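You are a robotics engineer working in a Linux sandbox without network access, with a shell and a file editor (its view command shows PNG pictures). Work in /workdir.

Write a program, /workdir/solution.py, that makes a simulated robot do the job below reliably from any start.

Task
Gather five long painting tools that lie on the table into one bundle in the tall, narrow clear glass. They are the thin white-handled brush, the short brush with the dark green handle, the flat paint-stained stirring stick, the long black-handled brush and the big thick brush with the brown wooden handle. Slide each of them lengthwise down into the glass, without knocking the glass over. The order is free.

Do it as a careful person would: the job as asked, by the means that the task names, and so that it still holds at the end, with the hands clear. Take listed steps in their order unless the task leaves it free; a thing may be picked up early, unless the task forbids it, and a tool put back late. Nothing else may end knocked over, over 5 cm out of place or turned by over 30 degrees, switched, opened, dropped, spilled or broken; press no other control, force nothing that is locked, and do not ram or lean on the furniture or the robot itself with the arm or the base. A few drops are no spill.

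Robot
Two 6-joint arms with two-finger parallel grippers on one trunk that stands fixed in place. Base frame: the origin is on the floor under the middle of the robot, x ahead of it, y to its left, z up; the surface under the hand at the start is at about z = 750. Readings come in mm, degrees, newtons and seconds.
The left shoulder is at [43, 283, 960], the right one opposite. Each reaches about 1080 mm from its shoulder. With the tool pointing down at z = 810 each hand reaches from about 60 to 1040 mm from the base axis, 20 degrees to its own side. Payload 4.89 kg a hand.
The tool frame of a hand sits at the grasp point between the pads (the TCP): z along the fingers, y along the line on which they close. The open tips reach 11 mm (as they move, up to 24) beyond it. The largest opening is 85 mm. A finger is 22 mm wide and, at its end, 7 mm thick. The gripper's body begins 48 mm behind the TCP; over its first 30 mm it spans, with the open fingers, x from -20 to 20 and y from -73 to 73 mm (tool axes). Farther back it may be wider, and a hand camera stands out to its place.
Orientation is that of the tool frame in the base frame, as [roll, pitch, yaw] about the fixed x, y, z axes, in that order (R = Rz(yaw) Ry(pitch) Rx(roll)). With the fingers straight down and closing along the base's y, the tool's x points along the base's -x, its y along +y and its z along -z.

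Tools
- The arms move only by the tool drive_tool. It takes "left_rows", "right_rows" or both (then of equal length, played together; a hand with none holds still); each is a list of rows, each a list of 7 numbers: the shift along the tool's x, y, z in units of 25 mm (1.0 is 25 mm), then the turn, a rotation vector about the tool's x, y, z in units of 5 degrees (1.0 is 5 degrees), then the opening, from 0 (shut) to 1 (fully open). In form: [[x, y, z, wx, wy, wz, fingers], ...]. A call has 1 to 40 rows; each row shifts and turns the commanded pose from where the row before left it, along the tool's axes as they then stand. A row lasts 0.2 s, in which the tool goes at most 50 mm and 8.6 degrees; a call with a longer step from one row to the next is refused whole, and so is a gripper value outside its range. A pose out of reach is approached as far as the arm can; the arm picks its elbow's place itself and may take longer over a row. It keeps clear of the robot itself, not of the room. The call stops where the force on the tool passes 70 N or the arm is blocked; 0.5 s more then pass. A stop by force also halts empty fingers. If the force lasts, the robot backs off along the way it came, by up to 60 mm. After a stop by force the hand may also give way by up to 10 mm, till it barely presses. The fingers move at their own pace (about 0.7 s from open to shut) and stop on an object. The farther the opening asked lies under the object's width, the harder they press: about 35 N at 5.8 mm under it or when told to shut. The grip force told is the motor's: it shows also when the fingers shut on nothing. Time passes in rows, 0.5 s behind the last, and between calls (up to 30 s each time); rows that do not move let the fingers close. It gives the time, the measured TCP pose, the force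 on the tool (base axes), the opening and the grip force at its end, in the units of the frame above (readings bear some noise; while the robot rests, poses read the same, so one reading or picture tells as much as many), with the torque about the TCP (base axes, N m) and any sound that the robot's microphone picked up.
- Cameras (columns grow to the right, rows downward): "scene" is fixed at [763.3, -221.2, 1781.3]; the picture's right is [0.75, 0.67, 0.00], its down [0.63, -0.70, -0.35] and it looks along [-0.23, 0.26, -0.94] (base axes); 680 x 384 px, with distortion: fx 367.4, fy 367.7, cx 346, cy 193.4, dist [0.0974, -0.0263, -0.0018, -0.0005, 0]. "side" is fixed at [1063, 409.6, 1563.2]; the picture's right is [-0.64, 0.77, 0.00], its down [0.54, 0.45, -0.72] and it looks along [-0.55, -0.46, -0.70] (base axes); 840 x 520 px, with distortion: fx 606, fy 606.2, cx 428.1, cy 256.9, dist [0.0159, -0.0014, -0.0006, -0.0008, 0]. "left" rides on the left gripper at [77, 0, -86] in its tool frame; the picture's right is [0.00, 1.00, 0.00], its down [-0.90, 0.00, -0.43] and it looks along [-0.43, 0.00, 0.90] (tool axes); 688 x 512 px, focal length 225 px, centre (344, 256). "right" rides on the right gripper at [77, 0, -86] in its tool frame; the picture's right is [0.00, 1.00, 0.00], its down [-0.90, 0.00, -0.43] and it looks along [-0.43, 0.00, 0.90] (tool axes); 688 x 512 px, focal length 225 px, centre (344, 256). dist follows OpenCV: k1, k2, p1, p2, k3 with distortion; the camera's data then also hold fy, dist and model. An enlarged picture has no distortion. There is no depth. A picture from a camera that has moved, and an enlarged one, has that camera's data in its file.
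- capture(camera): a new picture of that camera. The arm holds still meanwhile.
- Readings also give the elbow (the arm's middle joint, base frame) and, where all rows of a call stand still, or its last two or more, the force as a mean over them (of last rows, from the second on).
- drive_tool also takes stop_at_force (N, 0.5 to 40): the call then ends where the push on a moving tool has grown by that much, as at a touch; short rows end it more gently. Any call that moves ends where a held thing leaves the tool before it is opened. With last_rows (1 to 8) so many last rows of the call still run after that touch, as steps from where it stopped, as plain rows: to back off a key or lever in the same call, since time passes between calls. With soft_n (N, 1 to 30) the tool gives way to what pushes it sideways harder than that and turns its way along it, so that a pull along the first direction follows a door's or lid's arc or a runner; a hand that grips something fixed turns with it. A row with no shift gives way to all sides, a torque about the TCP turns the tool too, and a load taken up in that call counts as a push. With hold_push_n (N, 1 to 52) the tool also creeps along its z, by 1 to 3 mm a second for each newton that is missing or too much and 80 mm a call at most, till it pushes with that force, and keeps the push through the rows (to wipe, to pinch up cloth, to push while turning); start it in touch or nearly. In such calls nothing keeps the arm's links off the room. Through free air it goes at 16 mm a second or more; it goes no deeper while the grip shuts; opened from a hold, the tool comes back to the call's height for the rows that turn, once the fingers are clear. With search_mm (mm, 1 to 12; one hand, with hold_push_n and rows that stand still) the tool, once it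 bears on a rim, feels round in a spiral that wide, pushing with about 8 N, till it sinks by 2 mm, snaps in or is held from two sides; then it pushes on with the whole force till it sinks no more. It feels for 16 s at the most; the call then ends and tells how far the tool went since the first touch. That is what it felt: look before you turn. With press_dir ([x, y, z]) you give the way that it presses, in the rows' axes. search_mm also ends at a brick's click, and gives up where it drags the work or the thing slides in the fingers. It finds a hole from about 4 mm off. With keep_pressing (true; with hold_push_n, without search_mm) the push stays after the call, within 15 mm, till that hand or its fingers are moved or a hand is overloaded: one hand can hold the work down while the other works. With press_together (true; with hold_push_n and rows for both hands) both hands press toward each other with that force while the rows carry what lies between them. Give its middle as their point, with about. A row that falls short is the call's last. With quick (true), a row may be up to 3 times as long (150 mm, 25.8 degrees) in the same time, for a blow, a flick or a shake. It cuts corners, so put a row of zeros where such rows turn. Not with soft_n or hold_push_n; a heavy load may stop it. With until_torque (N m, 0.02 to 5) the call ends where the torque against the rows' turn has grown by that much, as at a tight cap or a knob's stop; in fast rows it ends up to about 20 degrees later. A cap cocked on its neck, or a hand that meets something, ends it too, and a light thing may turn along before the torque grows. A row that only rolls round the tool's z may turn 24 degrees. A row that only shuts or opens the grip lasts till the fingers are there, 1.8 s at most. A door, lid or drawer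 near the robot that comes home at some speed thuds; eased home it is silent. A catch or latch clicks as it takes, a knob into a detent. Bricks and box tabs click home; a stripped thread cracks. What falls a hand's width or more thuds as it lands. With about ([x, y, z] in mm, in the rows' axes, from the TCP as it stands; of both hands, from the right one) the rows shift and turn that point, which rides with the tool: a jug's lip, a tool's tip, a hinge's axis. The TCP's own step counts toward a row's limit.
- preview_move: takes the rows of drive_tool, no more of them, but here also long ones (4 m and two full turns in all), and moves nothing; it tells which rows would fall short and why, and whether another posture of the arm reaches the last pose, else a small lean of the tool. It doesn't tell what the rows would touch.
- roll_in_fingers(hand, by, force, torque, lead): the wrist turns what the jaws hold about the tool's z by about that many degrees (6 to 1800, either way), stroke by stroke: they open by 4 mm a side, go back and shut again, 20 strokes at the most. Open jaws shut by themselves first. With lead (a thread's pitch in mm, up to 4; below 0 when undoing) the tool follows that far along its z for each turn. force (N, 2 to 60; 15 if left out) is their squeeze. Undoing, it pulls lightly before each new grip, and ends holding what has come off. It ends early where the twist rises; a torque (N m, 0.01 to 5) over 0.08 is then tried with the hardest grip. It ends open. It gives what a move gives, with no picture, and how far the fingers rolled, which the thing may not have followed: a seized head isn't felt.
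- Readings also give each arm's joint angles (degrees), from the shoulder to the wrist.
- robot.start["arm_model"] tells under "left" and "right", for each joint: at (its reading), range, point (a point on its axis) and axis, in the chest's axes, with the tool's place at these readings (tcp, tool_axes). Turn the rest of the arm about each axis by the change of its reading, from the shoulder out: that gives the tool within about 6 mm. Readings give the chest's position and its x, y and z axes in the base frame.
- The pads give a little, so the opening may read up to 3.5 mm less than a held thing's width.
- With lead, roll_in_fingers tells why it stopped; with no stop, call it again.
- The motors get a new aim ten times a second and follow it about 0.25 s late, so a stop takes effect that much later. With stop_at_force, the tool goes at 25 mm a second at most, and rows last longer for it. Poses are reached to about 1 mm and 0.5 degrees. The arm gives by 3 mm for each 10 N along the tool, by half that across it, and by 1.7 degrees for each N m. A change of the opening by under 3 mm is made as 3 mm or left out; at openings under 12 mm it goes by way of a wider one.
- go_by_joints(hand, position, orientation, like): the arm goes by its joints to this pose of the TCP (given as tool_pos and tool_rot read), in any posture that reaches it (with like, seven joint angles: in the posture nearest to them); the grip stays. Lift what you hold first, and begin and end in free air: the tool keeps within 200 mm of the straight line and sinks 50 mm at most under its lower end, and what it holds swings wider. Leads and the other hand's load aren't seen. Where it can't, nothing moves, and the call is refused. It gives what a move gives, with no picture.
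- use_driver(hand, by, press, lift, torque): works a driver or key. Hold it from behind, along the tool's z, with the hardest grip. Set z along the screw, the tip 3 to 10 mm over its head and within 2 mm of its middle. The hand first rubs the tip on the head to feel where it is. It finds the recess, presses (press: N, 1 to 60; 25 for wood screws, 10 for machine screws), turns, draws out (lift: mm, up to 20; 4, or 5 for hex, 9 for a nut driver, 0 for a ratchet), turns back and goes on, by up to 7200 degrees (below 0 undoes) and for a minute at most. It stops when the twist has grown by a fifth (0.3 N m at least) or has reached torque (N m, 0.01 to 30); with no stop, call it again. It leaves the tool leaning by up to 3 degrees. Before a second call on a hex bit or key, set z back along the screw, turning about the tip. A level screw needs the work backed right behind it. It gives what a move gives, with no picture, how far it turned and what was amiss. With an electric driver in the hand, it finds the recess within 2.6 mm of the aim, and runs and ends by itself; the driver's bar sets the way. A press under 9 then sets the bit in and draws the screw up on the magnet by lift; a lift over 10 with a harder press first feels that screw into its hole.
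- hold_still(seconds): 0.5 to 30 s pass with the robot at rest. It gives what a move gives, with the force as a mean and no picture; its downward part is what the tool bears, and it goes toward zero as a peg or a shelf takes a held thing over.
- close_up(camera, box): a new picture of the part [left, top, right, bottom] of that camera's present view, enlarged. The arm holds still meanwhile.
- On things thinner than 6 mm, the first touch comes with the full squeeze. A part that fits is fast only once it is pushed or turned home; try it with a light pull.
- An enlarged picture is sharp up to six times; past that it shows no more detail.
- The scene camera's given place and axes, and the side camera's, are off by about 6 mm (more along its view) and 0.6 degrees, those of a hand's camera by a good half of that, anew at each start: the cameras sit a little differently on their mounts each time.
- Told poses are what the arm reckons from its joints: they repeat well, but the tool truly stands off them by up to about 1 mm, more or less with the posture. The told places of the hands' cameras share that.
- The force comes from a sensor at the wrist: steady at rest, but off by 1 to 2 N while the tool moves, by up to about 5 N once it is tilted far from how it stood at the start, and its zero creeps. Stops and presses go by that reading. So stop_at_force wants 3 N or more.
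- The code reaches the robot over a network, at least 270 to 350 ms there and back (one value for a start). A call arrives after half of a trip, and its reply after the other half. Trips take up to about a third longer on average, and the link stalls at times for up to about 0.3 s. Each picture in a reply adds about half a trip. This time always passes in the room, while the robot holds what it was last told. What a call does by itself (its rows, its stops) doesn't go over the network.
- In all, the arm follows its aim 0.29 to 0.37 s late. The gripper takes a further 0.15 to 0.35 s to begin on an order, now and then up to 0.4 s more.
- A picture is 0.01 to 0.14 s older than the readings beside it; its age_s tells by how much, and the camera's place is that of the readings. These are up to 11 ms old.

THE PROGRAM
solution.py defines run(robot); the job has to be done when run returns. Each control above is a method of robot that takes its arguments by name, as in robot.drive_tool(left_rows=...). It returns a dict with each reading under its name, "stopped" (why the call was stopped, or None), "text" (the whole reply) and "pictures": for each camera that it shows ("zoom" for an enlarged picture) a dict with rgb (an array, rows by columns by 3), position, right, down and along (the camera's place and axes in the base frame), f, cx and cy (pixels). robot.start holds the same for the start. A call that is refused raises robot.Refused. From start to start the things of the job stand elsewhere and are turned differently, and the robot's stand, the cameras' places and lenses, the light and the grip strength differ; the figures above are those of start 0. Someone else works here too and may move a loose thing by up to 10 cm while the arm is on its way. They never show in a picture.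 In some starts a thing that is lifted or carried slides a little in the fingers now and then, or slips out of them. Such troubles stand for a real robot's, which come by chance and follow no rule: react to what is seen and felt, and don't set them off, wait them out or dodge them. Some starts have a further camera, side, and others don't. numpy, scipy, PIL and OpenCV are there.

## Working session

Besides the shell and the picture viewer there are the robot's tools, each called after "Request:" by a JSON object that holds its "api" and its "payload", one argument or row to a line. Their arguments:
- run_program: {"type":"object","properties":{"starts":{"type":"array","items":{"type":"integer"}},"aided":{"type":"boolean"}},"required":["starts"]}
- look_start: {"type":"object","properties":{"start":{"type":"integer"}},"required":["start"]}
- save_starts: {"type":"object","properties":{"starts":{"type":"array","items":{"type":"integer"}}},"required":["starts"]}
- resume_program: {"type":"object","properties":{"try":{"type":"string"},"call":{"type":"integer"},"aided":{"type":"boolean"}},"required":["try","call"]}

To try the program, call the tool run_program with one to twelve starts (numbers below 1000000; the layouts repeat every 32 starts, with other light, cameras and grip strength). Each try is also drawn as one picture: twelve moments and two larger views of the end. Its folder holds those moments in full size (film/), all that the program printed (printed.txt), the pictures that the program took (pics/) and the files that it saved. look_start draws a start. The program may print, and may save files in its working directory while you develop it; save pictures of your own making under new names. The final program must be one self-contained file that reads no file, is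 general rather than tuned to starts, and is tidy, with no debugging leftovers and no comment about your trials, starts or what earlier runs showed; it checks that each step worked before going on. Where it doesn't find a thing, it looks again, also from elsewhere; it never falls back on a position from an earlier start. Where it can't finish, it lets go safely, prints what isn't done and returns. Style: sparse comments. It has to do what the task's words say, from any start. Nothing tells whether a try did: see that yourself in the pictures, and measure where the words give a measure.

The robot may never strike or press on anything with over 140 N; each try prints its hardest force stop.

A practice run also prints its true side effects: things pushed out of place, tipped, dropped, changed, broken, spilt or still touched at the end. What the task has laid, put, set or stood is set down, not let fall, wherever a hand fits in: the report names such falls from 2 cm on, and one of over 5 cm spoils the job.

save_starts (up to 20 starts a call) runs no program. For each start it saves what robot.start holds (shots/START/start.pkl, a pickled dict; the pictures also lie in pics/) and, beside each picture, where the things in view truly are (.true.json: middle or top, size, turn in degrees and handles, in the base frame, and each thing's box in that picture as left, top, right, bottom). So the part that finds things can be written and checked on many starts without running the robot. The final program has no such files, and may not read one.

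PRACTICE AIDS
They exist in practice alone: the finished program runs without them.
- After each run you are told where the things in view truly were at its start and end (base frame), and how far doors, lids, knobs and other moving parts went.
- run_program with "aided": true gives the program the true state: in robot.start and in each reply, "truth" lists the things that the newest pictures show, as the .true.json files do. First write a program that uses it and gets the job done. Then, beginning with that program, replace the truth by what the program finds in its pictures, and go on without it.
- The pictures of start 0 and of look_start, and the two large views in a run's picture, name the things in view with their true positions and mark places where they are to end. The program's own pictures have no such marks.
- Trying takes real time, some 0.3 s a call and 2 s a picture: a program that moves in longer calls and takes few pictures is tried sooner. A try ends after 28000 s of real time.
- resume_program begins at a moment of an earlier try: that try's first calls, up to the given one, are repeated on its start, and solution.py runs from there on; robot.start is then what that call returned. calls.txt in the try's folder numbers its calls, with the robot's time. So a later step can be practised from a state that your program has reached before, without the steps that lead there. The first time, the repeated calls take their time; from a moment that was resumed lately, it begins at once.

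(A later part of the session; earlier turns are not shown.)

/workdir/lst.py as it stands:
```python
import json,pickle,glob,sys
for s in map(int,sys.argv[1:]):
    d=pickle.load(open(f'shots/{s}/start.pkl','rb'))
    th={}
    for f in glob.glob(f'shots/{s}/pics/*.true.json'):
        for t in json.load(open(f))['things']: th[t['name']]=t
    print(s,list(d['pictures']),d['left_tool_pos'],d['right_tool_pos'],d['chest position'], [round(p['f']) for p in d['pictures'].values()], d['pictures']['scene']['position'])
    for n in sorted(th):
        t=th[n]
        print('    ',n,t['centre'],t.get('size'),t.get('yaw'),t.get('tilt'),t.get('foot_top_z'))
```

```bash
cd /workdir; python3 lst.py $(seq 20 31) | grep -v -e paper -e pump; python3 - <<'E'
from PIL import Image
ims=[Image.open(f'shots/{s}/pics/000_scene.png') for s in range(1,7)]
print([i.size for i in ims])
W=Image.new('RGB',(680*2,384*3))
for k,i in enumerate(ims): W.paste(i,((k%2)*680,(k//2)*384))
W.save('pics/m.png')
E
```

```text
20 ['scene', 'right', 'left', 'side'] [530.4, 296.5, 1196.3] [454.7, -136.1, 1185.1] [-0.1, -0.0, 959.9] [328, 225, 225, 628] [ 906.  -205.2 1759.7]
     art brush [635.0, -16.0, 755.0] [225.0, 9.0, 10.0] 111.0 0 [750.0, 760.0]
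     big wooden brush [884.0, -12.0, 756.0] [247.0, 14.0, 12.0] 117.0 0 [750.0, 762.0]
     green brush [770.0, -203.0, 753.0] [122.0, 6.0, 5.0] -13.0 0 [750.0, 755.0]
     stirring stick [674.0, 282.0, 752.0] [150.0, 12.0, 4.0] -25.0 0 [750.0, 754.0]
     tall glass [684.0, 193.0, 825.0] [64.0, 62.0, 150.0] 77.0 0 [750.0, 900.0]
     white brush [780.0, -176.0, 753.0] [179.0, 6.0, 6.0] -21.0 0 [750.0, 756.0]
21 ['scene', 'right', 'left', 'side'] [532.4, 327.2, 1212.1] [519.2, -210.8, 1187.0] [0.0, 0.0, 959.9] [332, 225, 225, 527] [ 791.1 -180.3 1820.2]
     art brush [367.0, 209.0, 755.0] [225.0, 9.0, 10.0] 73.0 0 [750.0, 760.0]
     big wooden brush [737.0, 38.0, 756.0] [247.0, 14.0, 12.0] -96.0 0 [750.0, 762.0]
     green brush [720.0, -203.0, 753.0] [122.0, 6.0, 5.0] -13.0 0 [750.0, 755.0]
     stirring stick [599.0, 187.0, 752.0] [150.0, 12.0, 4.0] -156.0 0 [750.0, 754.0]
     tall glass [489.0, 174.0, 825.0] [64.0, 62.0, 150.0] -10.0 0 [750.0, 900.0]
     white brush [730.0, -176.0, 753.0] [179.0, 6.0, 6.0] -21.0 0 [750.0, 756.0]
22 ['scene', 'right', 'left', 'side'] [554.9, 277.5, 1172.7] [508.6, -235.6, 1120.7] [-0.2, -0.1, 959.9] [504, 225, 225, 651] [ 521.1   50.1 1859.2]
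     art brush [495.0, 322.0, 755.0] [225.0, 9.0, 10.0] -9.0 0 [750.0, 760.0]
     big wooden brush [684.0, 25.0, 756.0] [247.0, 14.0, 12.0] 92.0 0 [750.0, 762.0]
     green brush [720.0, -203.0, 753.0] [122.0, 6.0, 5.0] -13.0 0 [750.0, 755.0]
     stirring stick [740.0, 94.0, 752.0] [150.0, 12.0, 4.0] 84.0 0 [750.0, 754.0]
     tall glass [622.0, 20.0, 825.0] [64.0, 62.0, 150.0] 5.0 0 [750.0, 900.0]
     white brush [730.0, -176.0, 753.0] [179.0, 6.0, 6.0] -21.0 0 [750.0, 756.0]
23 ['scene', 'right', 'left', 'side'] [489.4, 393.1, 1134.8] [467.0, -84.6, 1166.9] [0.0, -0.1, 960.1] [379, 225, 225, 691] [ 570.   -44.8 1910.1]
     art brush [277.0, 339.0, 755.0] [225.0, 9.0, 10.0] -123.0 0 [750.0, 760.0]
     big wooden brush [637.0, 2.0, 756.0] [247.0, 14.0, 12.0] -179.0 0 [750.0, 762.0]
     green brush [670.0, -203.0, 753.0] [122.0, 6.0, 5.0] -13.0 0 [750.0, 755.0]
     stirring stick [574.0, 407.0, 752.0] [150.0, 12.0, 4.0] -23.0 0 [750.0, 754.0]
     tall glass [589.0, 257.0, 825.0] [64.0, 62.0, 150.0] -165.0 0 [750.0, 900.0]
     white brush [680.0, -176.0, 753.0] [179.0, 6.0, 6.0] -21.0 0 [750.0, 756.0]
24 ['scene', 'right', 'left', 'side'] [485.9, 279.4, 1155.9] [453.4, -139.5, 1197.0] [-0.0, 0.1, 960.1] [359, 225, 225, 559] [ 536.4   54.2 1921.9]
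     art brush [339.0, 300.0, 755.0] [225.0, 9.0, 10.0] 152.0 0 [750.0, 760.0]
     big wooden brush [538.0, 107.0, 756.0] [247.0, 14.0, 12.0] -95.0 0 [750.0, 762.0]
     green brush [720.0, -153.0, 753.0] [122.0, 6.0, 5.0] -13.0 0 [750.0, 755.0]
     stirring stick [693.0, 428.0, 752.0] [150.0, 12.0, 4.0] 81.0 0 [750.0, 754.0]
     tall glass [624.0, 37.0, 825.0] [64.0, 62.0, 150.0] 125.0 0 [750.0, 900.0]
     white brush [730.0, -126.0, 753.0] [179.0, 6.0, 6.0] -21.0 0 [750.0, 756.0]
25 ['scene', 'right', 'left', 'side'] [556.0, 277.9, 1186.8] [498.4, -256.3, 1210.3] [-0.2, -0.1, 960.0] [329, 225, 225, 487] [ 791.8 -214.5 1869.8]
     art brush [413.0, 95.0, 755.0] [225.0, 9.0, 10.0] 179.0 0 [750.0, 760.0]
     big wooden brush [733.0, -57.0, 756.0] [247.0, 14.0, 12.0] 67.0 0 [750.0, 762.0]
     green brush [770.0, -253.0, 753.0] [122.0, 6.0, 5.0] -13.0 0 [750.0, 755.0]
     stirring stick [455.0, 290.0, 752.0] [150.0, 12.0, 4.0] 127.0 0 [750.0, 754.0]
     tall glass [780.0, 186.0, 825.0] [64.0, 62.0, 150.0] 45.0 0 [750.0, 900.0]
     white brush [780.0, -226.0, 753.0] [179.0, 6.0, 6.0] -21.0 0 [750.0, 756.0]
26 ['scene', 'right', 'left', 'side'] [504.1, 246.4, 1184.2] [467.3, -81.3, 1171.7] [0.1, 0.0, 960.1] [481, 225, 225, 544] [ 674.4 -147.2 1842.4]
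     art brush [388.0, 351.0, 755.0] [225.0, 9.0, 10.0] -143.0 0 [750.0, 760.0]
     big wooden brush [516.0, 28.0, 756.0] [247.0, 14.0, 12.0] 163.0 0 [750.0, 762.0]
     green brush [670.0, -153.0, 753.0] [122.0, 6.0, 5.0] -13.0 0 [750.0, 755.0]
     stirring stick [542.0, 256.0, 752.0] [150.0, 12.0, 4.0] -85.0 0 [750.0, 754.0]
     tall glass [775.0, 180.0, 825.0] [64.0, 62.0, 150.0] 120.0 0 [750.0, 900.0]
     white brush [680.0, -126.0, 753.0] [179.0, 6.0, 6.0] -21.0 0 [750.0, 756.0]
27 ['scene', 'right', 'left', 'side'] [606.9, 223.8, 1125.6] [501.8, -248.5, 1146.8] [-0.0, -0.0, 960.2] [484, 225, 225, 701] [ 882.9  253.8 1843. ]
     art brush [541.0, 104.0, 755.0] [225.0, 9.0, 10.0] 117.0 0 [750.0, 760.0]
     big wooden brush [800.0, 59.0, 756.0] [247.0, 14.0, 12.0] -32.0 0 [750.0, 762.0]
     green brush [770.0, -203.0, 753.0] [122.0, 6.0, 5.0] -13.0 0 [750.0, 755.0]
     stirring stick [512.0, 368.0, 752.0] [150.0, 12.0, 4.0] 134.0 0 [750.0, 754.0]
     tall glass [862.0, -74.0, 825.0] [64.0, 62.0, 150.0] -26.0 0 [750.0, 900.0]
     white brush [780.0, -176.0, 753.0] [179.0, 6.0, 6.0] -21.0 0 [750.0, 756.0]
28 ['scene', 'right', 'left', 'side'] [656.4, 415.6, 1111.8] [533.3, -173.4, 1151.1] [-0.1, 0.1, 960.1] [486, 225, 225, 545] [ 336.5  149.9 1834.4]
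     art brush [607.0, 322.0, 755.0] [225.0, 9.0, 10.0] -76.0 0 [750.0, 760.0]
     big wooden brush [654.0, -64.0, 756.0] [247.0, 14.0, 12.0] -16.0 0 [750.0, 762.0]
     glue bottle [950.0, 570.0, 837.0] [66.0, 42.0, 175.0] 110.0 0 [750.0, 925.0]
     green brush [720.0, -203.0, 753.0] [122.0, 6.0, 5.0] -13.0 0 [750.0, 755.0]
     lid [670.0, 690.0, 809.0] [170.0, 98.0, 17.0] 90.0 0 [801.0, 818.0]
     masking tape [830.0, 470.0, 762.0] [112.0, 112.0, 25.0] 90.0 0 [750.0, 775.0]
     orange paint bottle [930.0, 275.0, 851.0] [80.0, 80.0, 203.0] 90.0 0 [750.0, 953.0]
     snap-lid box [670.0, 690.0, 780.0] [162.0, 90.0, 61.0] 90.0 0 [750.0, 811.0]
     stirring stick [669.0, 389.0, 752.0] [150.0, 12.0, 4.0] -110.0 0 [750.0, 754.0]
     tall glass [796.0, 104.0, 825.0] [64.0, 62.0, 150.0] 44.0 0 [750.0, 900.0]
     white brush [730.0, -176.0, 753.0] [179.0, 6.0, 6.0] -21.0 0 [750.0, 756.0]
29 ['scene', 'right', 'left', 'side'] [461.2, 318.2, 1161.8] [527.8, -189.7, 1171.9] [-0.0, -0.1, 960.1] [476, 225, 225, 692] [ 256.1   50.6 1831.9]
     art brush [690.0, 274.0, 755.0] [225.0, 9.0, 10.0] -2.0 0 [750.0, 760.0]
     big wooden brush [843.0, 103.0, 756.0] [247.0, 14.0, 12.0] 104.0 0 [750.0, 762.0]
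     green brush [770.0, -153.0, 753.0] [122.0, 6.0, 5.0] -13.0 0 [750.0, 755.0]
     stirring stick [713.0, 420.0, 752.0] [150.0, 12.0, 4.0] -50.0 0 [750.0, 754.0]
     tall glass [567.0, 107.0, 825.0] [64.0, 62.0, 150.0] -47.0 0 [750.0, 900.0]
     white brush [780.0, -126.0, 753.0] [179.0, 6.0, 6.0] -21.0 0 [750.0, 756.0]
30 ['scene', 'right', 'left', 'side'] [539.0, 297.5, 1216.3] [562.6, -236.6, 1139.7] [-0.1, -0.0, 960.0] [504, 225, 225, 579] [ 850.3  116.9 1832.9]
     art brush [544.0, 303.0, 755.0] [225.0, 9.0, 10.0] -103.0 0 [750.0, 760.0]
     big wooden brush [672.0, -39.0, 756.0] [247.0, 14.0, 12.0] -171.0 0 [750.0, 762.0]
     green brush [720.0, -203.0, 753.0] [122.0, 6.0, 5.0] -13.0 0 [750.0, 755.0]
     stirring stick [736.0, 181.0, 752.0] [150.0, 12.0, 4.0] 173.0 0 [750.0, 754.0]
     tall glass [728.0, 269.0, 825.0] [64.0, 62.0, 150.0] 162.0 0 [750.0, 900.0]
     white brush [730.0, -176.0, 753.0] [179.0, 6.0, 6.0] -21.0 0 [750.0, 756.0]
31 ['scene', 'right', 'left', 'side'] [484.6, 281.0, 1156.2] [596.4, -188.5, 1113.9] [-0.1, -0.1, 959.9] [480, 225, 225, 521] [ 880.4  190.1 1877.7]
     art brush [347.0, 356.0, 755.0] [225.0, 9.0, 10.0] 36.0 0 [750.0, 760.0]
     big wooden brush [774.0, -74.0, 756.0] [247.0, 14.0, 12.0] -158.0 0 [750.0, 762.0]
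     green brush [720.0, -203.0, 753.0] [122.0, 6.0, 5.0] -13.0 0 [750.0, 755.0]
     stirring stick [479.0, 41.0, 752.0] [150.0, 12.0, 4.0] -38.0 0 [750.0, 754.0]
     tall glass [729.0, 193.0, 825.0] [64.0, 62.0, 150.0] 159.0 0 [750.0, 900.0]
     white brush [730.0, -176.0, 753.0] [179.0, 6.0, 6.0] -21.0 0 [750.0, 756.0]
[(680, 384), (680, 384), (680, 384), (680, 384), (680, 384), (680, 384)]
```

View /workdir/pics/m.png

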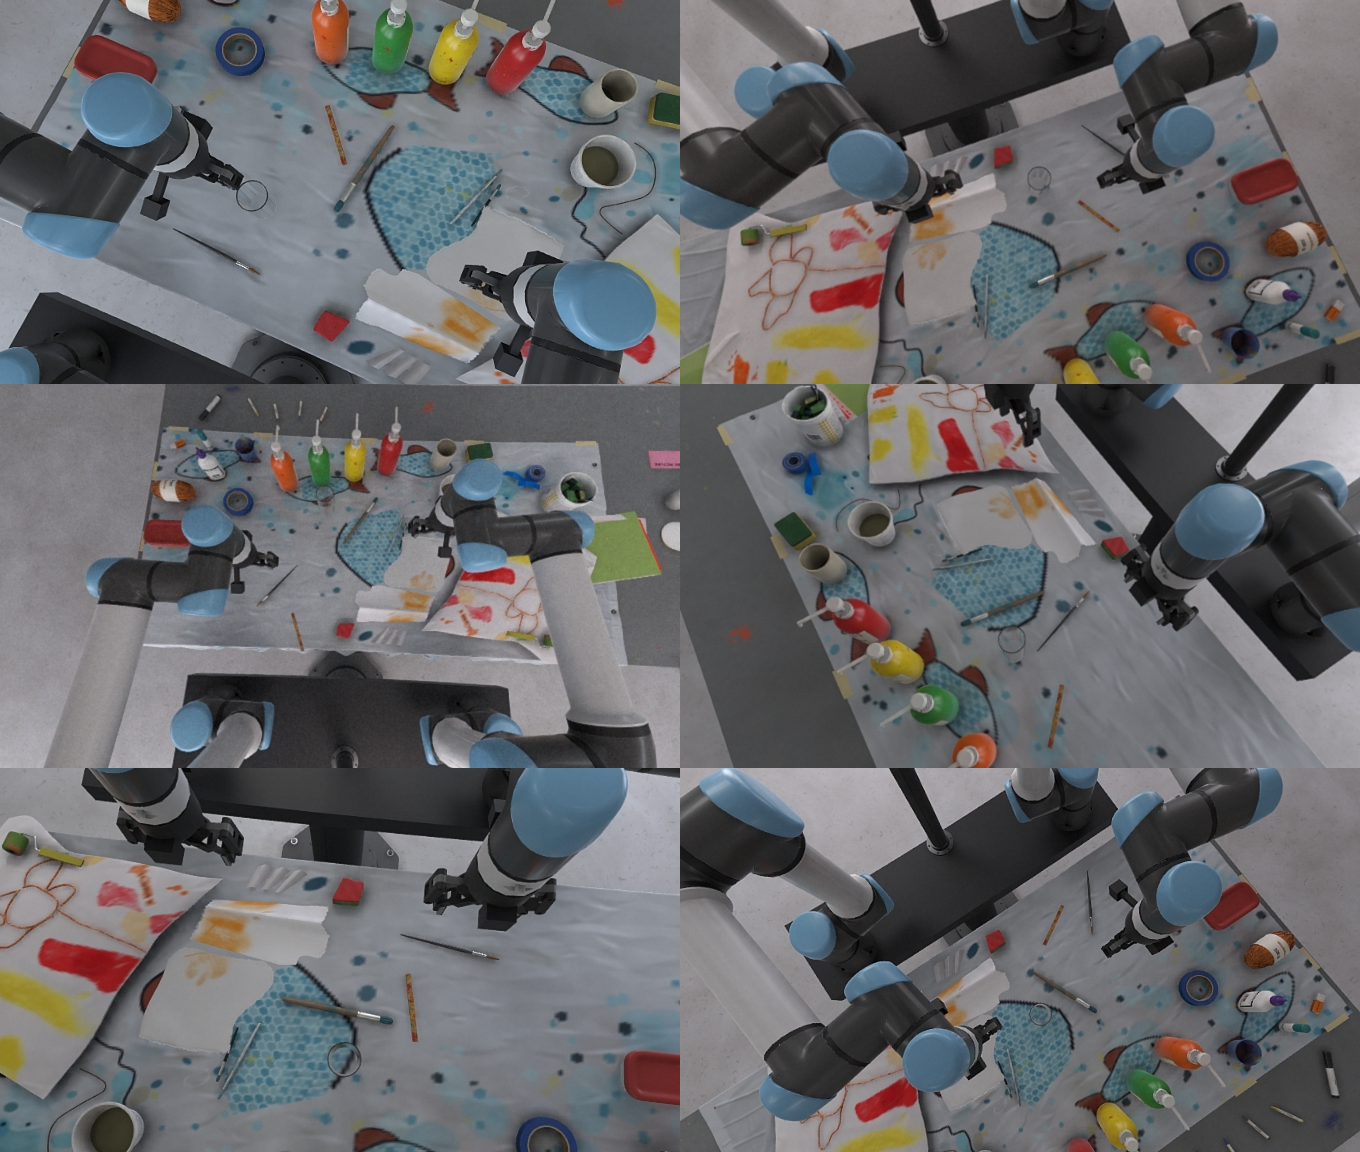

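```bash
cd /workdir; cat > solution.py <<'E'
import numpy as np, json
from scipy.spatial.transform import Rotation as Rot

def pose(r,h):
    return np.array(r[h+'_tool_pos'],float), Rot.from_euler('xyz',r[h+'_tool_rot'],degrees=True).as_matrix()

def rows_to(p0,R0,p1,R1,g,step=40,ang=7):
    rv=Rot.from_matrix(R0.T@R1).as_rotvec()
    n=int(max(1,np.ceil(np.linalg.norm(p1-p0)/step),np.ceil(np.degrees(np.linalg.norm(rv))/ang)))
    rows=[];R=R0
    for i in range(n):
        d=R.T@(p1-p0)/n
        rows.append([*(d/25),*(np.degrees(rv)/n/5),g])
        R=R@Rot.from_rotvec(rv/n).as_matrix()
    return [[float(x) for x in r] for r in rows]

def run(robot):
    r=robot.start
    D=np.diag([-1.,1,-1])
    def go(h,p,R,g=1):
        nonlocal r
        p0,R0=pose(r,h)
        r=robot.drive_tool(**{h+'_rows':rows_to(p0,R0,np.array(p,float),R,g)})
        print(r['text'],list(r['pictures']))
        return r
    go('right',[720,-190,900],D)
    c=robot.capture(camera='right'); print(c['text'], list(c))
    c=robot.close_up(camera='right',box=[244,150,444,350]); print(c['text'],{k:v for k,v in c['pictures']['zoom'].items() if k!='rgb'},c['pictures']['zoom']['rgb'].shape)
    go('right',[720,-190,800],D)
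    robot.capture(camera='right')
    go('right',[520,-240,1100],D)
    go('left',[693,91,1000],D)
    robot.capture(camera='left')
    robot.close_up(camera='left',box=[244,150,444,350])
    go('left',[560,91,1000],D)
    robot.capture(camera='left')
    robot.close_up(camera='side',box=[200,270,600,490])
    robot.close_up(camera='side',box=[370,320,470,440])
    robot.close_up(camera='scene',box=[300,250,400,350])
E
```

```text
(no output)
```

Request:
{"api": "run_program", "payload": {
  "starts": [0],
  "aided": true
}}

```text
start 0: the program ran to its end; ended at 16 s after 14 calls; force stops 0; side effects: none; picture: runs/003_start0/film.png
truly, at the start (base frame, mm): white brush middle [730.0, -176.0, 753.0], turned -21.0 degrees; tall glass middle [693.0, 91.0, 825.0], turned 68.0 degrees; green brush middle [720.0, -203.0, 753.0], turned -13.0 degrees; stirring stick middle [605.0, 248.0, 752.0], turned -168.0 degrees; art brush middle [465.0, 77.0, 755.0], turned 147.0 degrees; big wooden brush middle [614.0, -45.0, 756.0], turned -168.0 degrees; folded kitchen paper middle [437.0, -174.0, 761.0], its own corners [[478.0, -328.0, 751.0], [502.0, -54.0, 750.0], [362.0, -23.0, 750.0], [377.0, -289.0, 751.0]], 100% lying open; used kitchen paper middle [608.0, -277.0, 751.0], its own corners [[498.0, -338.0, 750.0], [703.0, -395.0, 750.0], [719.0, -195.0, 758.0], [531.0, -128.0, 750.0]], 100% lying open
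truly, at the end (base frame, mm): white brush middle [730.0, -176.0, 753.0], turned -21.0 degrees; tall glass middle [693.0, 91.0, 825.0], turned 68.0 degrees; green brush middle [720.0, -203.0, 753.0], turned -13.0 degrees; stirring stick middle [605.0, 248.0, 752.0], turned -168.0 degrees; art brush middle [465.0, 77.0, 755.0], turned 147.0 degrees; big wooden brush middle [614.0, -45.0, 756.0], turned -168.0 degrees; sponge with red paint middle [335.0, 17.0, 765.0]; folded kitchen paper middle [437.0, -174.0, 761.0], its own corners [[478.0, -328.0, 751.0], [502.0, -54.0, 750.0], [362.0, -23.0, 750.0], [377.0, -289.0, 751.0]], 100% lying open; used kitchen paper middle [608.0, -277.0, 751.0], its own corners [[498.0, -338.0, 750.0], [703.0, -395.0, 750.0], [719.0, -195.0, 758.0], [531.0, -128.0, 750.0]], 100% lying open; pleated white paper middle [317.0, -157.0, 756.0], its own corners [[341.0, -218.0, 750.0], [349.0, -130.0, 750.0], [295.0, -78.0, 750.0], [288.0, -196.0, 752.0]], 87% lying open; green paint pump middle [974.0, 140.0, 988.0], slid to -0.0 (shut 0.0, open 13.0); orange paint pump middle [944.0, 275.0, 988.0], slid to -0.0 (shut 0.0, open 13.0); green paint bottle middle [960.0, 140.0, 851.0], turned 90.0 degrees; orange paint bottle middle [930.0, 275.0, 851.0], turned 90.0 degrees
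truly, parts that move: red paint pump slides from 0 (shut) to 13 (open) mm: -0 at the start, -0 to -0 on the way, -0 at the end; yellow paint pump slides from 0 (shut) to 13 (open) mm: -0 at the start, -0 to -0 on the way, -0 at the end; green paint pump slides from 0 (shut) to 13 (open) mm: -0 at the start, -0 to -0 on the way, -0 at the end; orange paint pump slides from 0 (shut) to 13 (open) mm: -0 at the start, -0 to -0 on the way, -0 at the end
, 127.8, 90.0, 8.1]
right_elbow: [333.0, -374.1, 1282.9]
right joints allow a turn about the tool's z of: [160.0, -180.0]
chest position: [-0.1, -0.0, 960.0]
chest axes: [[1.0, 0.0, 0.0], [0.0, 1.0, 0.0], [0.0, 0.0, 1.0]] []
time_s: 8.8
left_tool_pos: [511.7, 228.6, 1156.8]
left_tool_rot: [-180.0, 0.0, -180.0]
left_ft_force: [0.2, 0.4, 0.0]
left_moment: [-0.05, 0.02, 0.0]
left_gripper_width: 85.1
left_finger_force: 0.1
left_joint angles: [7.1, -2.7, 0.0, 90.6, 87.9, 90.0, 7.1]
left_elbow: [38.9, 415.0, 1384.9]
right_tool_pos: [519.4, -239.5, 1099.5]
right_tool_rot: [180.0, 0.2, -180.0]
right_ft_force: [-1.3, 0.4, 0.4]
right_moment: [-0.02, -0.16, -0.03]
right_gripper_width: 85.1
right_finger_force: 0.2
right_joint angles: [5.7, -2.1, 0.0, 98.4, 96.5, 90.0, 5.7]
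right_elbow: [44.0, -415.0, 1384.7]
right joints allow a turn about the tool's z of: [170.0, -180.0]
chest position: [-0.2, -0.0, 960.0]
chest axes: [[1.0, -0.0001, 0.0], [0.0001, 1.0, 0.0], [0.0, 0.0, 1.0]] []
time_s: 11.2
left_tool_pos: [692.9, 90.2, 999.7]
left_tool_rot: [179.9, -0.1, -180.0]
left_ft_force: [-0.4, 0.2, 0.2]
left_moment: [-0.04, -0.06, -0.01]
left_gripper_width: 85.1
left_finger_force: 0.1
left_joint angles: [16.7, 30.9, 0.0, 71.3, 102.0, 90.1, 16.7]
left_elbow: [267.0, 350.0, 1325.1]
right_tool_pos: [519.8, -239.6, 1099.7]
right_tool_rot: [180.0, 0.0, -180.0]
right_ft_force: [0.3, -0.1, -0.4]
right_moment: [0.04, 0.05, -0.02]
right_gripper_width: 85.1
right_finger_force: 0.0
right_joint angles: [5.7, -1.9, 0.0, 98.2, 96.3, 90.0, 5.7]
right_elbow: [44.8, -414.0, 1385.0]
left joints allow a turn about the tool's z of: [190.0, -150.0]
chest position: [0.0, -0.1, 960.0]
chest axes: [[1.0, -0.0001, 0.0], [0.0001, 1.0, 0.0], [0.0, 0.0, 1.0]] []
time_s: 13.9
left_tool_pos: [560.5, 91.6, 999.6]
left_tool_rot: [180.0, 0.2, 180.0]
left_ft_force: [-0.1, 0.0, 0.2]
left_moment: [0.0, 0.0, -0.01]
left_gripper_width: 85.1
left_finger_force: 0.0
left_joint angles: [20.4, 15.3, 0.0, 93.8, 109.3, 90.0, 20.4]
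left_elbow: [163.1, 374.0, 1370.0]
right_tool_pos: [519.7, -239.5, 1099.7]
right_tool_rot: [180.0, 0.0, -180.0]
right_ft_force: [0.6, 0.1, -0.5]
right_moment: [0.0, 0.09, -0.03]
right_gripper_width: 85.1
right_finger_force: 0.0
right_joint angles: [5.7, -1.9, 0.0, 98.2, 96.3, 90.0, 5.7]
right_elbow: [44.8, -414.0, 1385.0]
left joints allow a turn about the tool's z of: [190.0, -150.0]
chest position: [-0.2, -0.0, 960.0]
chest axes: [[1.0, 0.0001, 0.0], [-0.0001, 1.0, 0.0], [0.0, 0.0, 1.0]] []
```

```bash
cd /workdir; ls runs/003_start0 runs/003_start0/pics; cat runs/003_start0/calls.txt; grep -v -e '^left_' -e '^right_' -e chest runs/003_start0/printed.txt | head -40
```

```text
runs/003_start0:
calls.txt
film
film.png
pics
printed.txt
solution.py

runs/003_start0/pics:
000_left.json
000_left.png
000_right.json
000_right.png
000_scene.json
000_scene.png
000_side.json
000_side.png
002_right.json
002_right.png
003_zoom.json
003_zoom.png
006_right.json
006_right.png
010_left.json
010_left.png
011_zoom.json
011_zoom.png
013_left.json
013_left.png
014_zoom.json
014_zoom.png
015_zoom.json
015_zoom.png
016_zoom.json
016_zoom.png
1 2.7 s drive_tool
2 3.1 s capture
3 3.5 s close_up
4 5.3 s drive_tool
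5 5.6 s capture
6 8.8 s drive_tool
7 11.2 s drive_tool
8 11.5 s capture
9 12.0 s close_up
10 13.9 s drive_tool
11 14.2 s capture
12 14.7 s close_up
13 15.2 s close_up
14 15.7 s close_up
time_s: 2.7
right joints allow a turn about the tool's z of: [160.0, -180.0]
taken ['stopped', 'text', 'taken', 'truth', 'pictures']
2.56 times; it has an f, cx and cy of its own {'position': array([ 644.2, -190.3,  986.9]), 'right': array([-5.0e-04,  1.0e+00,  1.1e-03]), 'down': array([ 9.025e-01, -2.000e-04,  4.308e-01]), 'along': array([ 0.4308,  0.0013, -0.9025]), 'f': 576.8, 'cx': 344.0, 'cy': 271.4, 'age_s': 0.025} (512, 688, 3)
time_s: 5.3
right joints allow a turn about the tool's z of: [160.0, -180.0]
time_s: 8.8
right joints allow a turn about the tool's z of: [170.0, -180.0]
time_s: 11.2
left joints allow a turn about the tool's z of: [190.0, -150.0]
time_s: 13.9
left joints allow a turn about the tool's z of: [190.0, -150.0]
```

View /workdir/runs/003_start0/film.png

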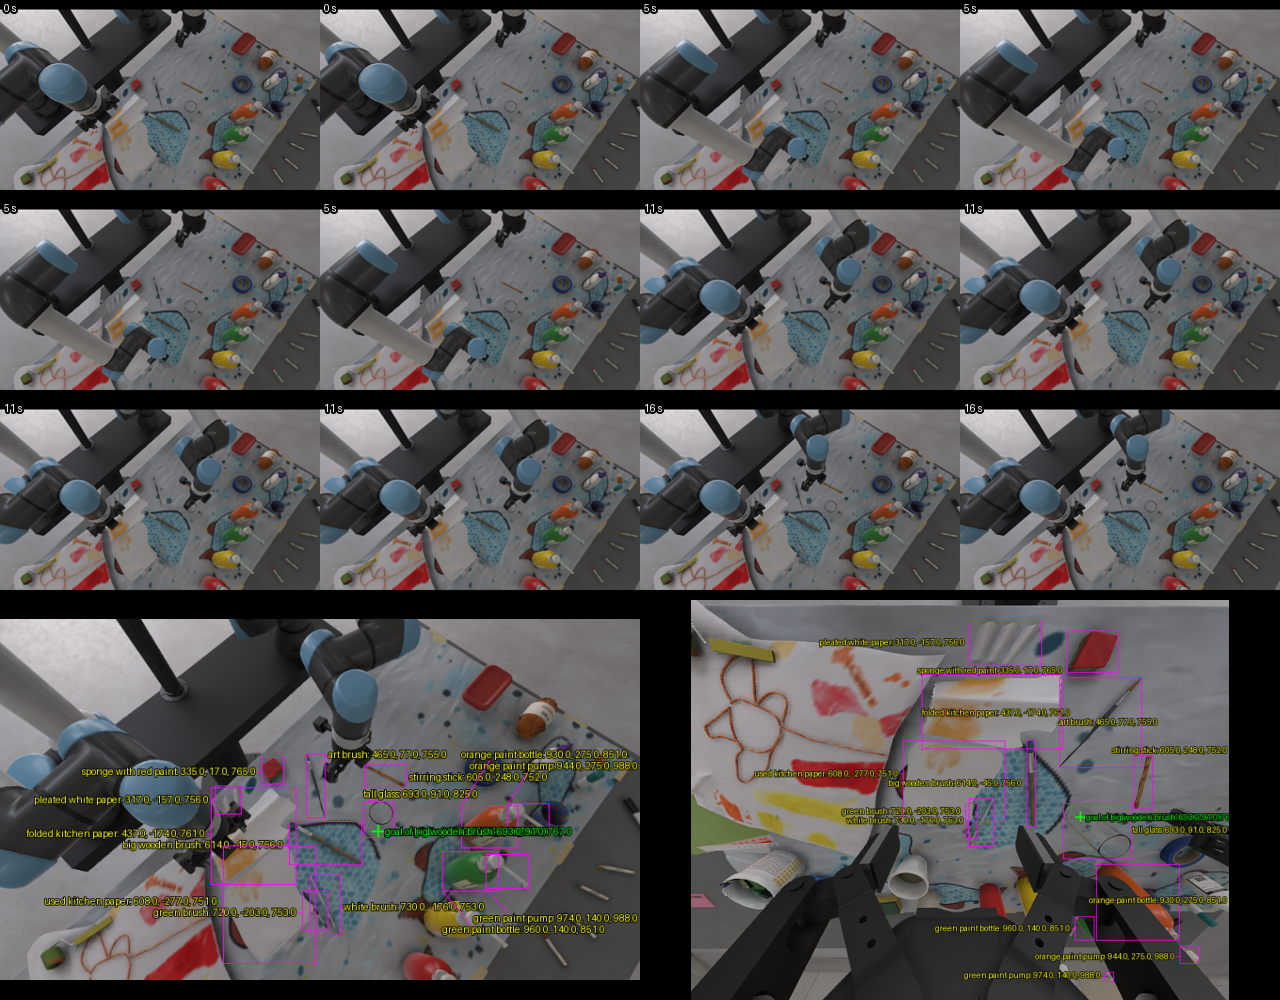

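```bash
cd /workdir; cat > mont.py <<'E'
import sys
from PIL import Image, ImageDraw
def mont(files,cols=2,out='/workdir/pics/m.png',scale=1.0,label=True):
    ims=[Image.open(f).convert('RGB') for f in files]
    ims=[i.resize((int(i.width*scale),int(i.height*scale)),Image.LANCZOS) for i in ims]
    w=max(i.width for i in ims);h=max(i.height for i in ims)
    W=Image.new('RGB',(w*cols,h*((len(ims)+cols-1)//cols)))
    for k,i in enumerate(ims):
        if label: ImageDraw.Draw(i).text((3,3),files[k].split('/')[-1],fill=(255,255,0))
        W.paste(i,((k%cols)*w,(k//cols)*h))
    W.save(out)
if __name__=='__main__':
    mont(sys.argv[3:],int(sys.argv[1]),scale=float(sys.argv[2]))
E
P=runs/003_start0/pics; python3 mont.py 2 1 $P/002_right.png $P/003_zoom.png $P/006_right.png $P/016_zoom.png; cp pics/m.png pics/m1.png;  python3 mont.py 2 1 $P/010_left.png $P/013_left.png $P/014_zoom.png $P/015_zoom.png
```

```text
(no output)
```

View /workdir/pics/m1.png

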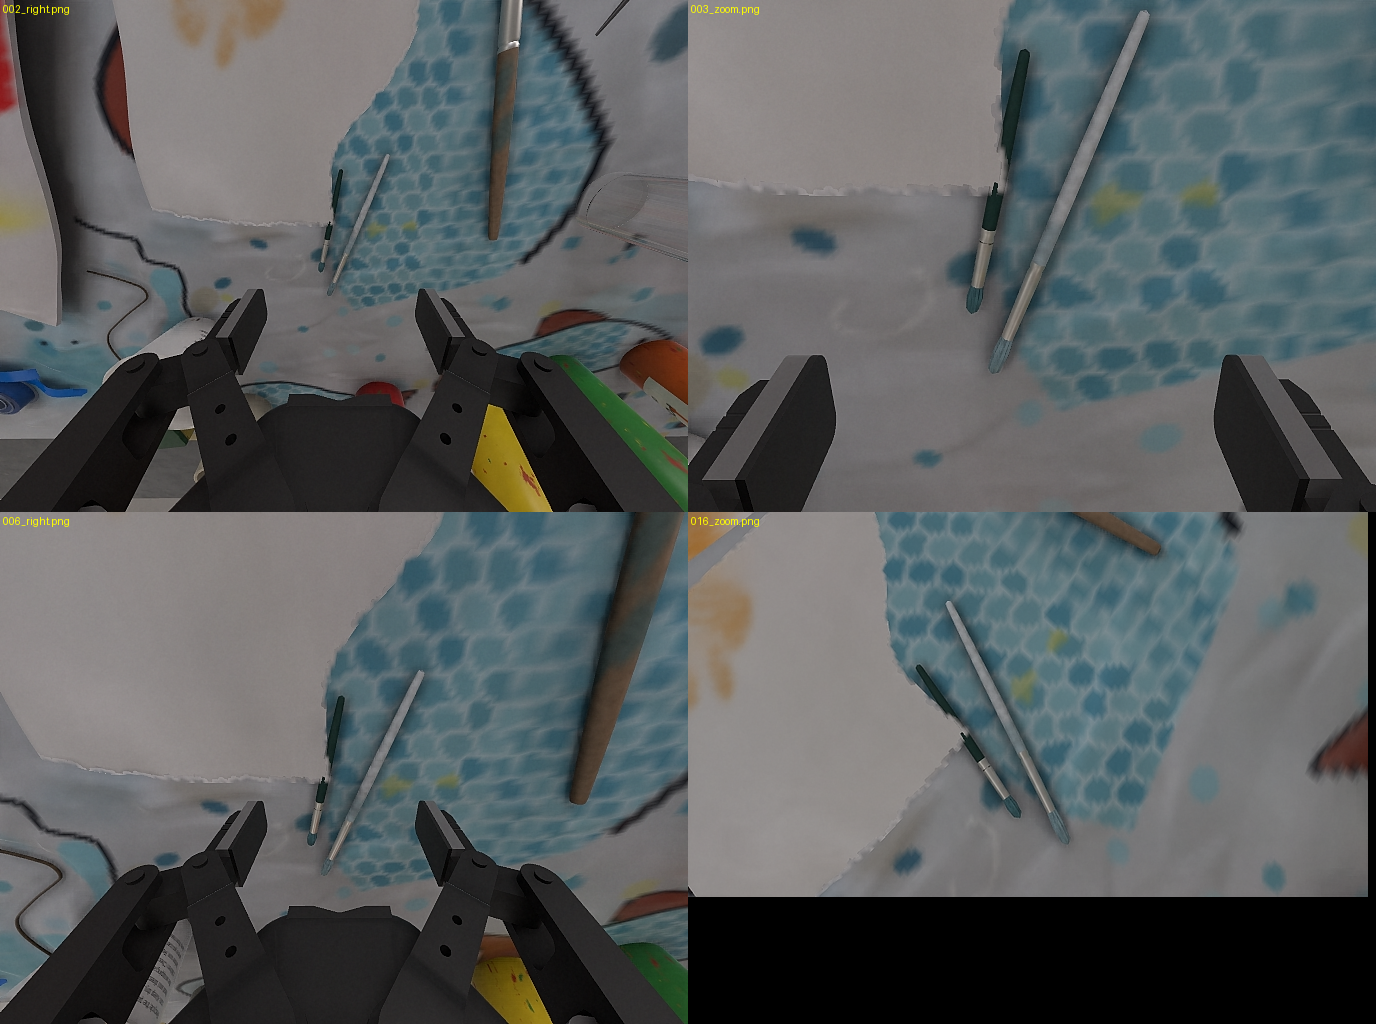

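View /workdir/pics/m.png

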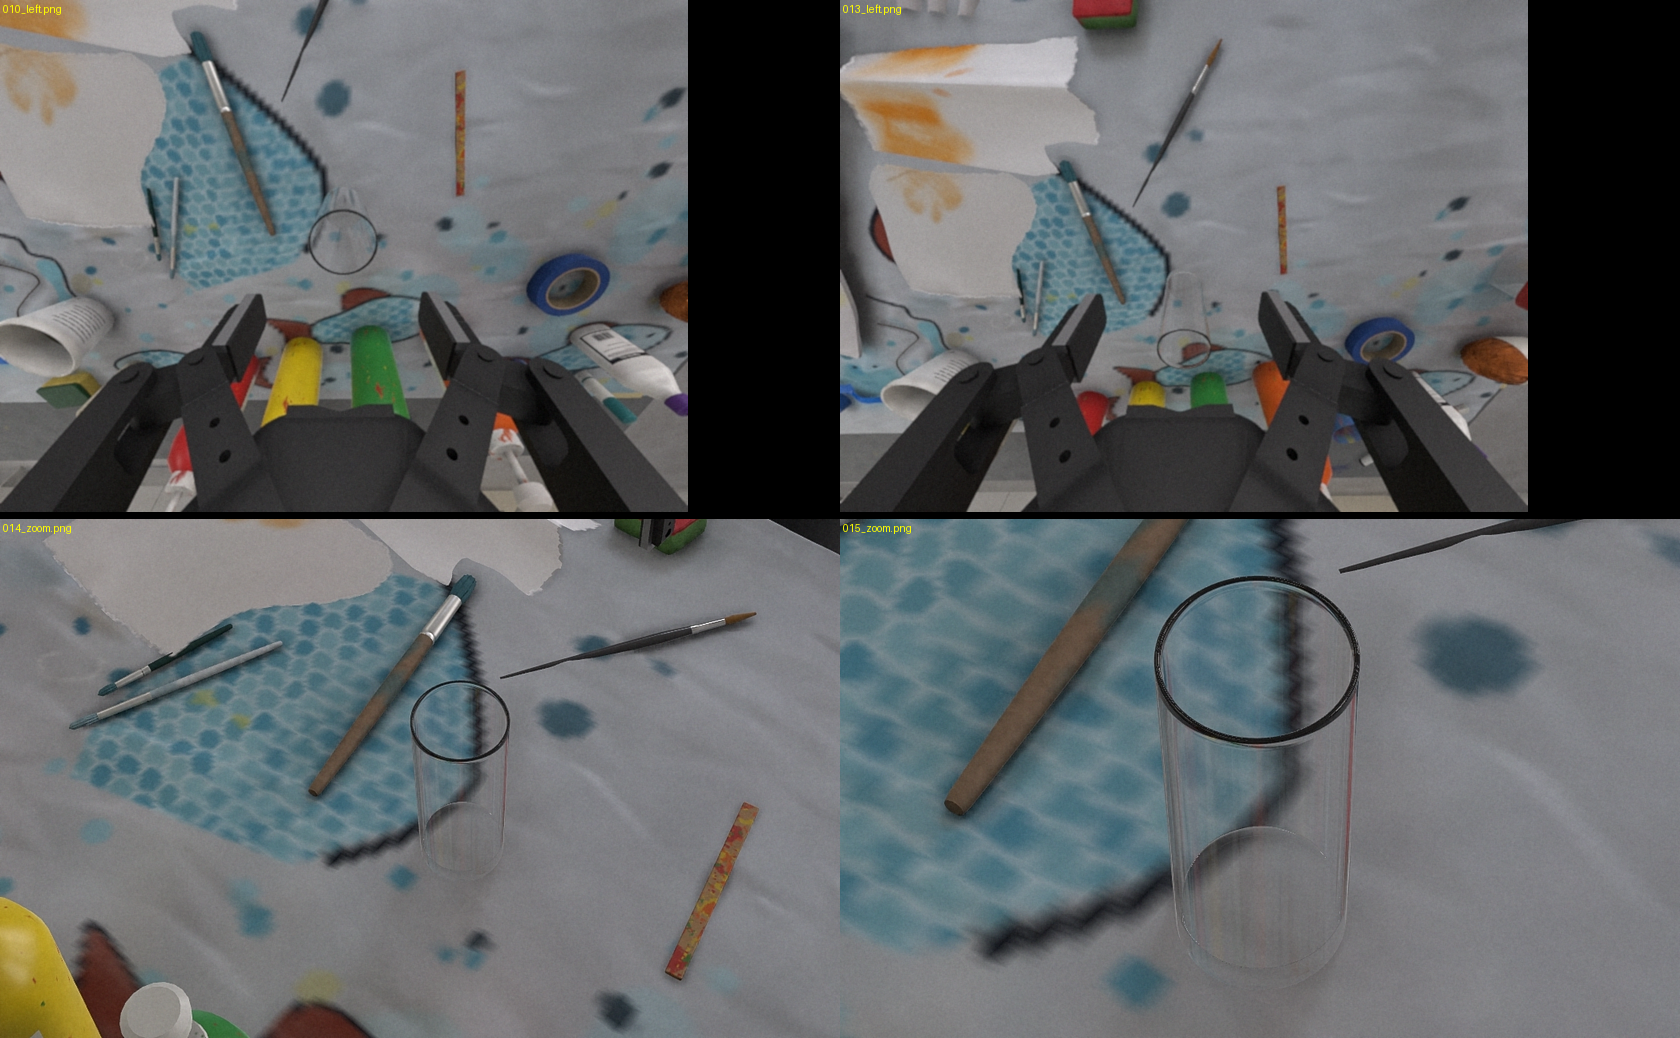

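```bash
mkdir -p /workdir/dev; cd /workdir/dev; cat > kin.py <<'E'
import numpy as np
from scipy.spatial.transform import Rotation

UP = np.array([0.0, 0.0, 1.0])


def unit(v):
    return v / np.linalg.norm(v)


def turn(axis, degrees):
    return Rotation.from_rotvec(np.radians(degrees) * np.asarray(axis, float)).as_matrix()


class Arm:
    def __init__(self, name, start):
        model = start["arm_model"][name]
        pts = np.array(model["point"]) + np.array(start["chest position"])
        axes = np.array(model["axis"])
        self.name = name
        self.side = -axes[0][2]
        self.base = pts[0]
        n = axes[1]
        flat = lambda v: np.linalg.norm(v - n * (v @ n))
        self.upper, self.fore = flat(pts[3] - pts[1]), flat(pts[4] - pts[3])
        self.offset = (pts[5] - pts[0]) @ n
        self.neck = (pts[6] - pts[5]) @ axes[5] * self.side
        tcp = np.array(model["tcp"]) + np.array(start["chest position"])
        self.hand = (pts[5] - tcp) @ axes[6] * self.side
        self.limits = np.array(model["range"])[[0, 1, 3, 4, 5, 6]]

    def frames(self, q):
        a = np.radians(q)
        out = np.array([np.cos(a[0]), -self.side * np.sin(a[0]), 0.0])
        n = np.cross(UP, out)
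        along = lambda t: np.sin(t) * out + np.cos(t) * UP
        elbow = self.base + self.upper * along(a[1])
        w1 = elbow + self.fore * along(a[1] + a[2])
        w2 = w1 + self.offset * n
        neck = along(a[1] + a[2] - a[3] + np.pi / 2)
        w3 = w2 + self.neck * neck
        R = turn(n, q[1] + q[2] - q[3]) @ np.column_stack([-out, n, -UP])
        R = turn(self.side * neck, q[4] - 90) @ R
        R = R @ turn(UP, -self.side * q[5])
        return elbow, w1, w2, w3, w3 + self.hand * R[:, 2], R
E
python3 - <<'E'
import pickle,numpy as np
from kin import *
s=pickle.load(open('../shots/0/start.pkl','rb'))
np.set_printoptions(precision=2,suppress=True)
def poe(m,q7):
    R=np.eye(3);t=np.zeros(3)
    for p,a,d in zip(m['point'],m['axis'],np.array(q7)-m['at']):
        if not any(a): continue
        Ri=turn(unit(np.array(a)),d); ti=np.array(p)-Ri@p
        t=t+R@ti; R=R@Ri
    return R@m['tcp']+t+s['chest position'], R@np.array(m['tool_axes']).T
for h in('left','right'):
    a=Arm(h,s); print(vars(a))
    for k in range(3):
        q=np.array([10,20,90,100,90,0])+np.random.uniform(-50,50,6)
        f=a.frames(q); p,R=poe(s['arm_model'][h],[q[0],q[1],0,*q[2:]])
        print(f[4]-p,np.abs(f[5]-R).max())
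E
```

```text
{'name': 'left', 'side': np.float64(1.0), 'base': array([ 59.9, 420. , 960. ]), 'upper': np.float64(424.9626968577734), 'fore': np.float64(391.96267612735375), 'offset': np.float64(-133.98872), 'neck': np.float64(100.05679), 'hand': np.float64(242.00993), 'limits': array([[-170.,  170.],
       [ -95.,  112.],
       [   2.,  164.],
       [ -66.,  273.],
       [-170.,  170.],
       [-175.,  175.]])}
[-0.02  0.02 -0.04] 9.27188810536661e-05
[-0.05  0.01 -0.04] 0.00010848223702708548
[-0.01  0.01  0.  ] 8.976653538594892e-05
{'name': 'right', 'side': np.float64(-1.0), 'base': array([  59.9, -420. ,  960. ]), 'upper': np.float64(424.9646680591655), 'fore': np.float64(392.0124579809251), 'offset': np.float64(133.97964000000002), 'neck': np.float64(100.03300000000002), 'hand': np.float64(241.99005), 'limits': array([[-170.,  170.],
       [ -95.,  112.],
       [   2.,  164.],
       [ -66.,  273.],
       [-170.,  170.],
       [-175.,  175.]])}
[ 0.01 -0.03  0.03] 0.00011456896559097762
[ 0.01 -0.03 -0.04] 2.2091077063857156e-05
[-0.02 -0.01 -0.01] 8.921166326292251e-05
```

```bash
cd /workdir/dev; cat >> kin.py <<'E'

    def joints(self, p, R):
        z = R[:, 2]
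        w3 = p - self.hand * z - self.base
        reach = np.hypot(w3[0], w3[1])
        if reach < abs(self.offset) + 20:
            return None
        heading = np.arctan2(w3[1], w3[0]) - np.arcsin(self.offset / reach)
        out = np.array([np.cos(heading), np.sin(heading), 0.0])
        n = np.array([-out[1], out[0], 0.0])
        lean = np.arcsin(np.clip(z @ n, -1, 1))
        pitch = np.arctan2(-(z @ out), -z[2])
        neck = np.cos(pitch) * out - np.sin(pitch) * UP
        w1 = w3 - self.neck * neck
        r, h = w1 @ out, w1[2]
        c = (r * r + h * h - self.upper**2 - self.fore**2) / (2 * self.upper * self.fore)
        if abs(c) > 1:
            return None
        bend = np.arccos(c)
        lift = np.arctan2(r, h) - np.arctan2(self.fore * np.sin(bend), self.upper + self.fore * c)
        roll = np.arctan2(neck @ R[:, 1], -(neck @ R[:, 0]))
        return np.degrees([-self.side * heading, lift, bend, lift + bend - pitch,
                           np.pi / 2 + self.side * lean, -self.side * roll])
E
python3 - <<'E'
import pickle,numpy as np
from kin import *
s=pickle.load(open('../shots/0/start.pkl','rb'))
np.set_printoptions(precision=2,suppress=True)
for h in('left','right'):
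    a=Arm(h,s)
    for k in range(4):
        q=np.array([10,20,90,100,90,0])+np.random.uniform(-50,50,6)
        f=a.frames(q); print(a.joints(f[4],f[5])-q)
E
cat > ex1.py <<'E'
def pose(r,h):
    return np.array(r[h+'_tool_pos'],float), Rotation.from_euler('xyz',r[h+'_tool_rot'],degrees=True).as_matrix()

def rows_to(p0,R0,p1,R1,g,step=40,ang=7):
    rv=Rotation.from_matrix(R0.T@R1).as_rotvec()
    n=int(max(1,np.ceil(np.linalg.norm(p1-p0)/step),np.ceil(np.degrees(np.linalg.norm(rv))/ang)))
    rows=[];R=R0
    for i in range(n):
        d=R.T@(p1-p0)/n
        rows.append([*(d/25),*(np.degrees(rv)/n/5),g])
        R=R@Rotation.from_rotvec(rv/n).as_matrix()
    return [[float(x) for x in r] for r in rows]
D=np.diag([-1.,1,-1])
class B:
    def __init__(s,robot):
        s.robot=robot; s.r=robot.start; s.cmd={h:pose(s.r,h) for h in('left','right')}; s.g={'left':1,'right':1}
    def go(s,h,p=None,R=None,g=None,step=40,ang=7,tail=0,**k):
        p0,R0=s.cmd[h]
        p=p0 if p is None else np.array(p,float); R=R0 if R is None else R
        if g is not None: s.g[h]=g
        r=s.r=s.robot.drive_tool(**{h+'_rows':rows_to(p0,R0,p,R,s.g[h],step,ang)+[[0,0,0,0,0,0,s.g[h]]]*tail},**k)
        s.cmd[h]=(p,R) if not r['stopped'] else pose(r,h)
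        pm,Rm=pose(r,h)
        print(r['time_s'],h,'pos',pm,'err',np.round(pm-p,1),np.round(np.degrees(Rotation.from_matrix(Rm@R.T).as_rotvec()),1),'F',r[h+'_ft_force'],'w',r[h+'_gripper_width'],r[h+'_finger_force'],r['stopped'],[l for l in r['text'].split('\n') if not l.startswith(('left','right','chest','time'))])
        return r
    def truth(s,cam='side',names=('brush','stick','glass')):
        c=s.robot.capture(camera=cam)
        for t in c['truth']:
            if any(n in t['name'] for n in names): print('   ',{k:v for k,v in t.items() if k!='box'})
E
cat > t.py <<'E'
def run(robot):
    b=B(robot)
    b.go('left',[520,150,1050],D,tail=2)
    # right camera looks along +y, level
    Rr=turn([1,0,0],64.5)@turn(UP,90)@D
    cam=np.array([500,-250,1130.])
    b.go('right',cam-Rr@[77,0,-86],Rr,g=1,tail=2)
    robot.capture(camera='right')
    for R,g in((D,1),(turn(UP,90)@D,1),(None,.3),(None,0),(D,0)):
        b.go('left',None,R,g,tail=5)
        robot.close_up(camera='right',box=[194,120,494,345])
        robot.capture(camera='left')
E
cat kin.py ex1.py t.py > ../solution.py
```

```text
[ 0. -0.  0.  0. -0.  0.]
[ 0. -0.  0.  0. -0.  0.]
[-0. -0.  0. -0.  0.  0.]
[ 0. -0.  0.  0.  0. -0.]
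[ 0. -0.  0. -0.  0. -0.]
[0. 0. 0. 0. 0. 0.]
[ 0.  0. -0. -0.  0.  0.]
[-0. -0.  0.  0.  0. -0.]
```

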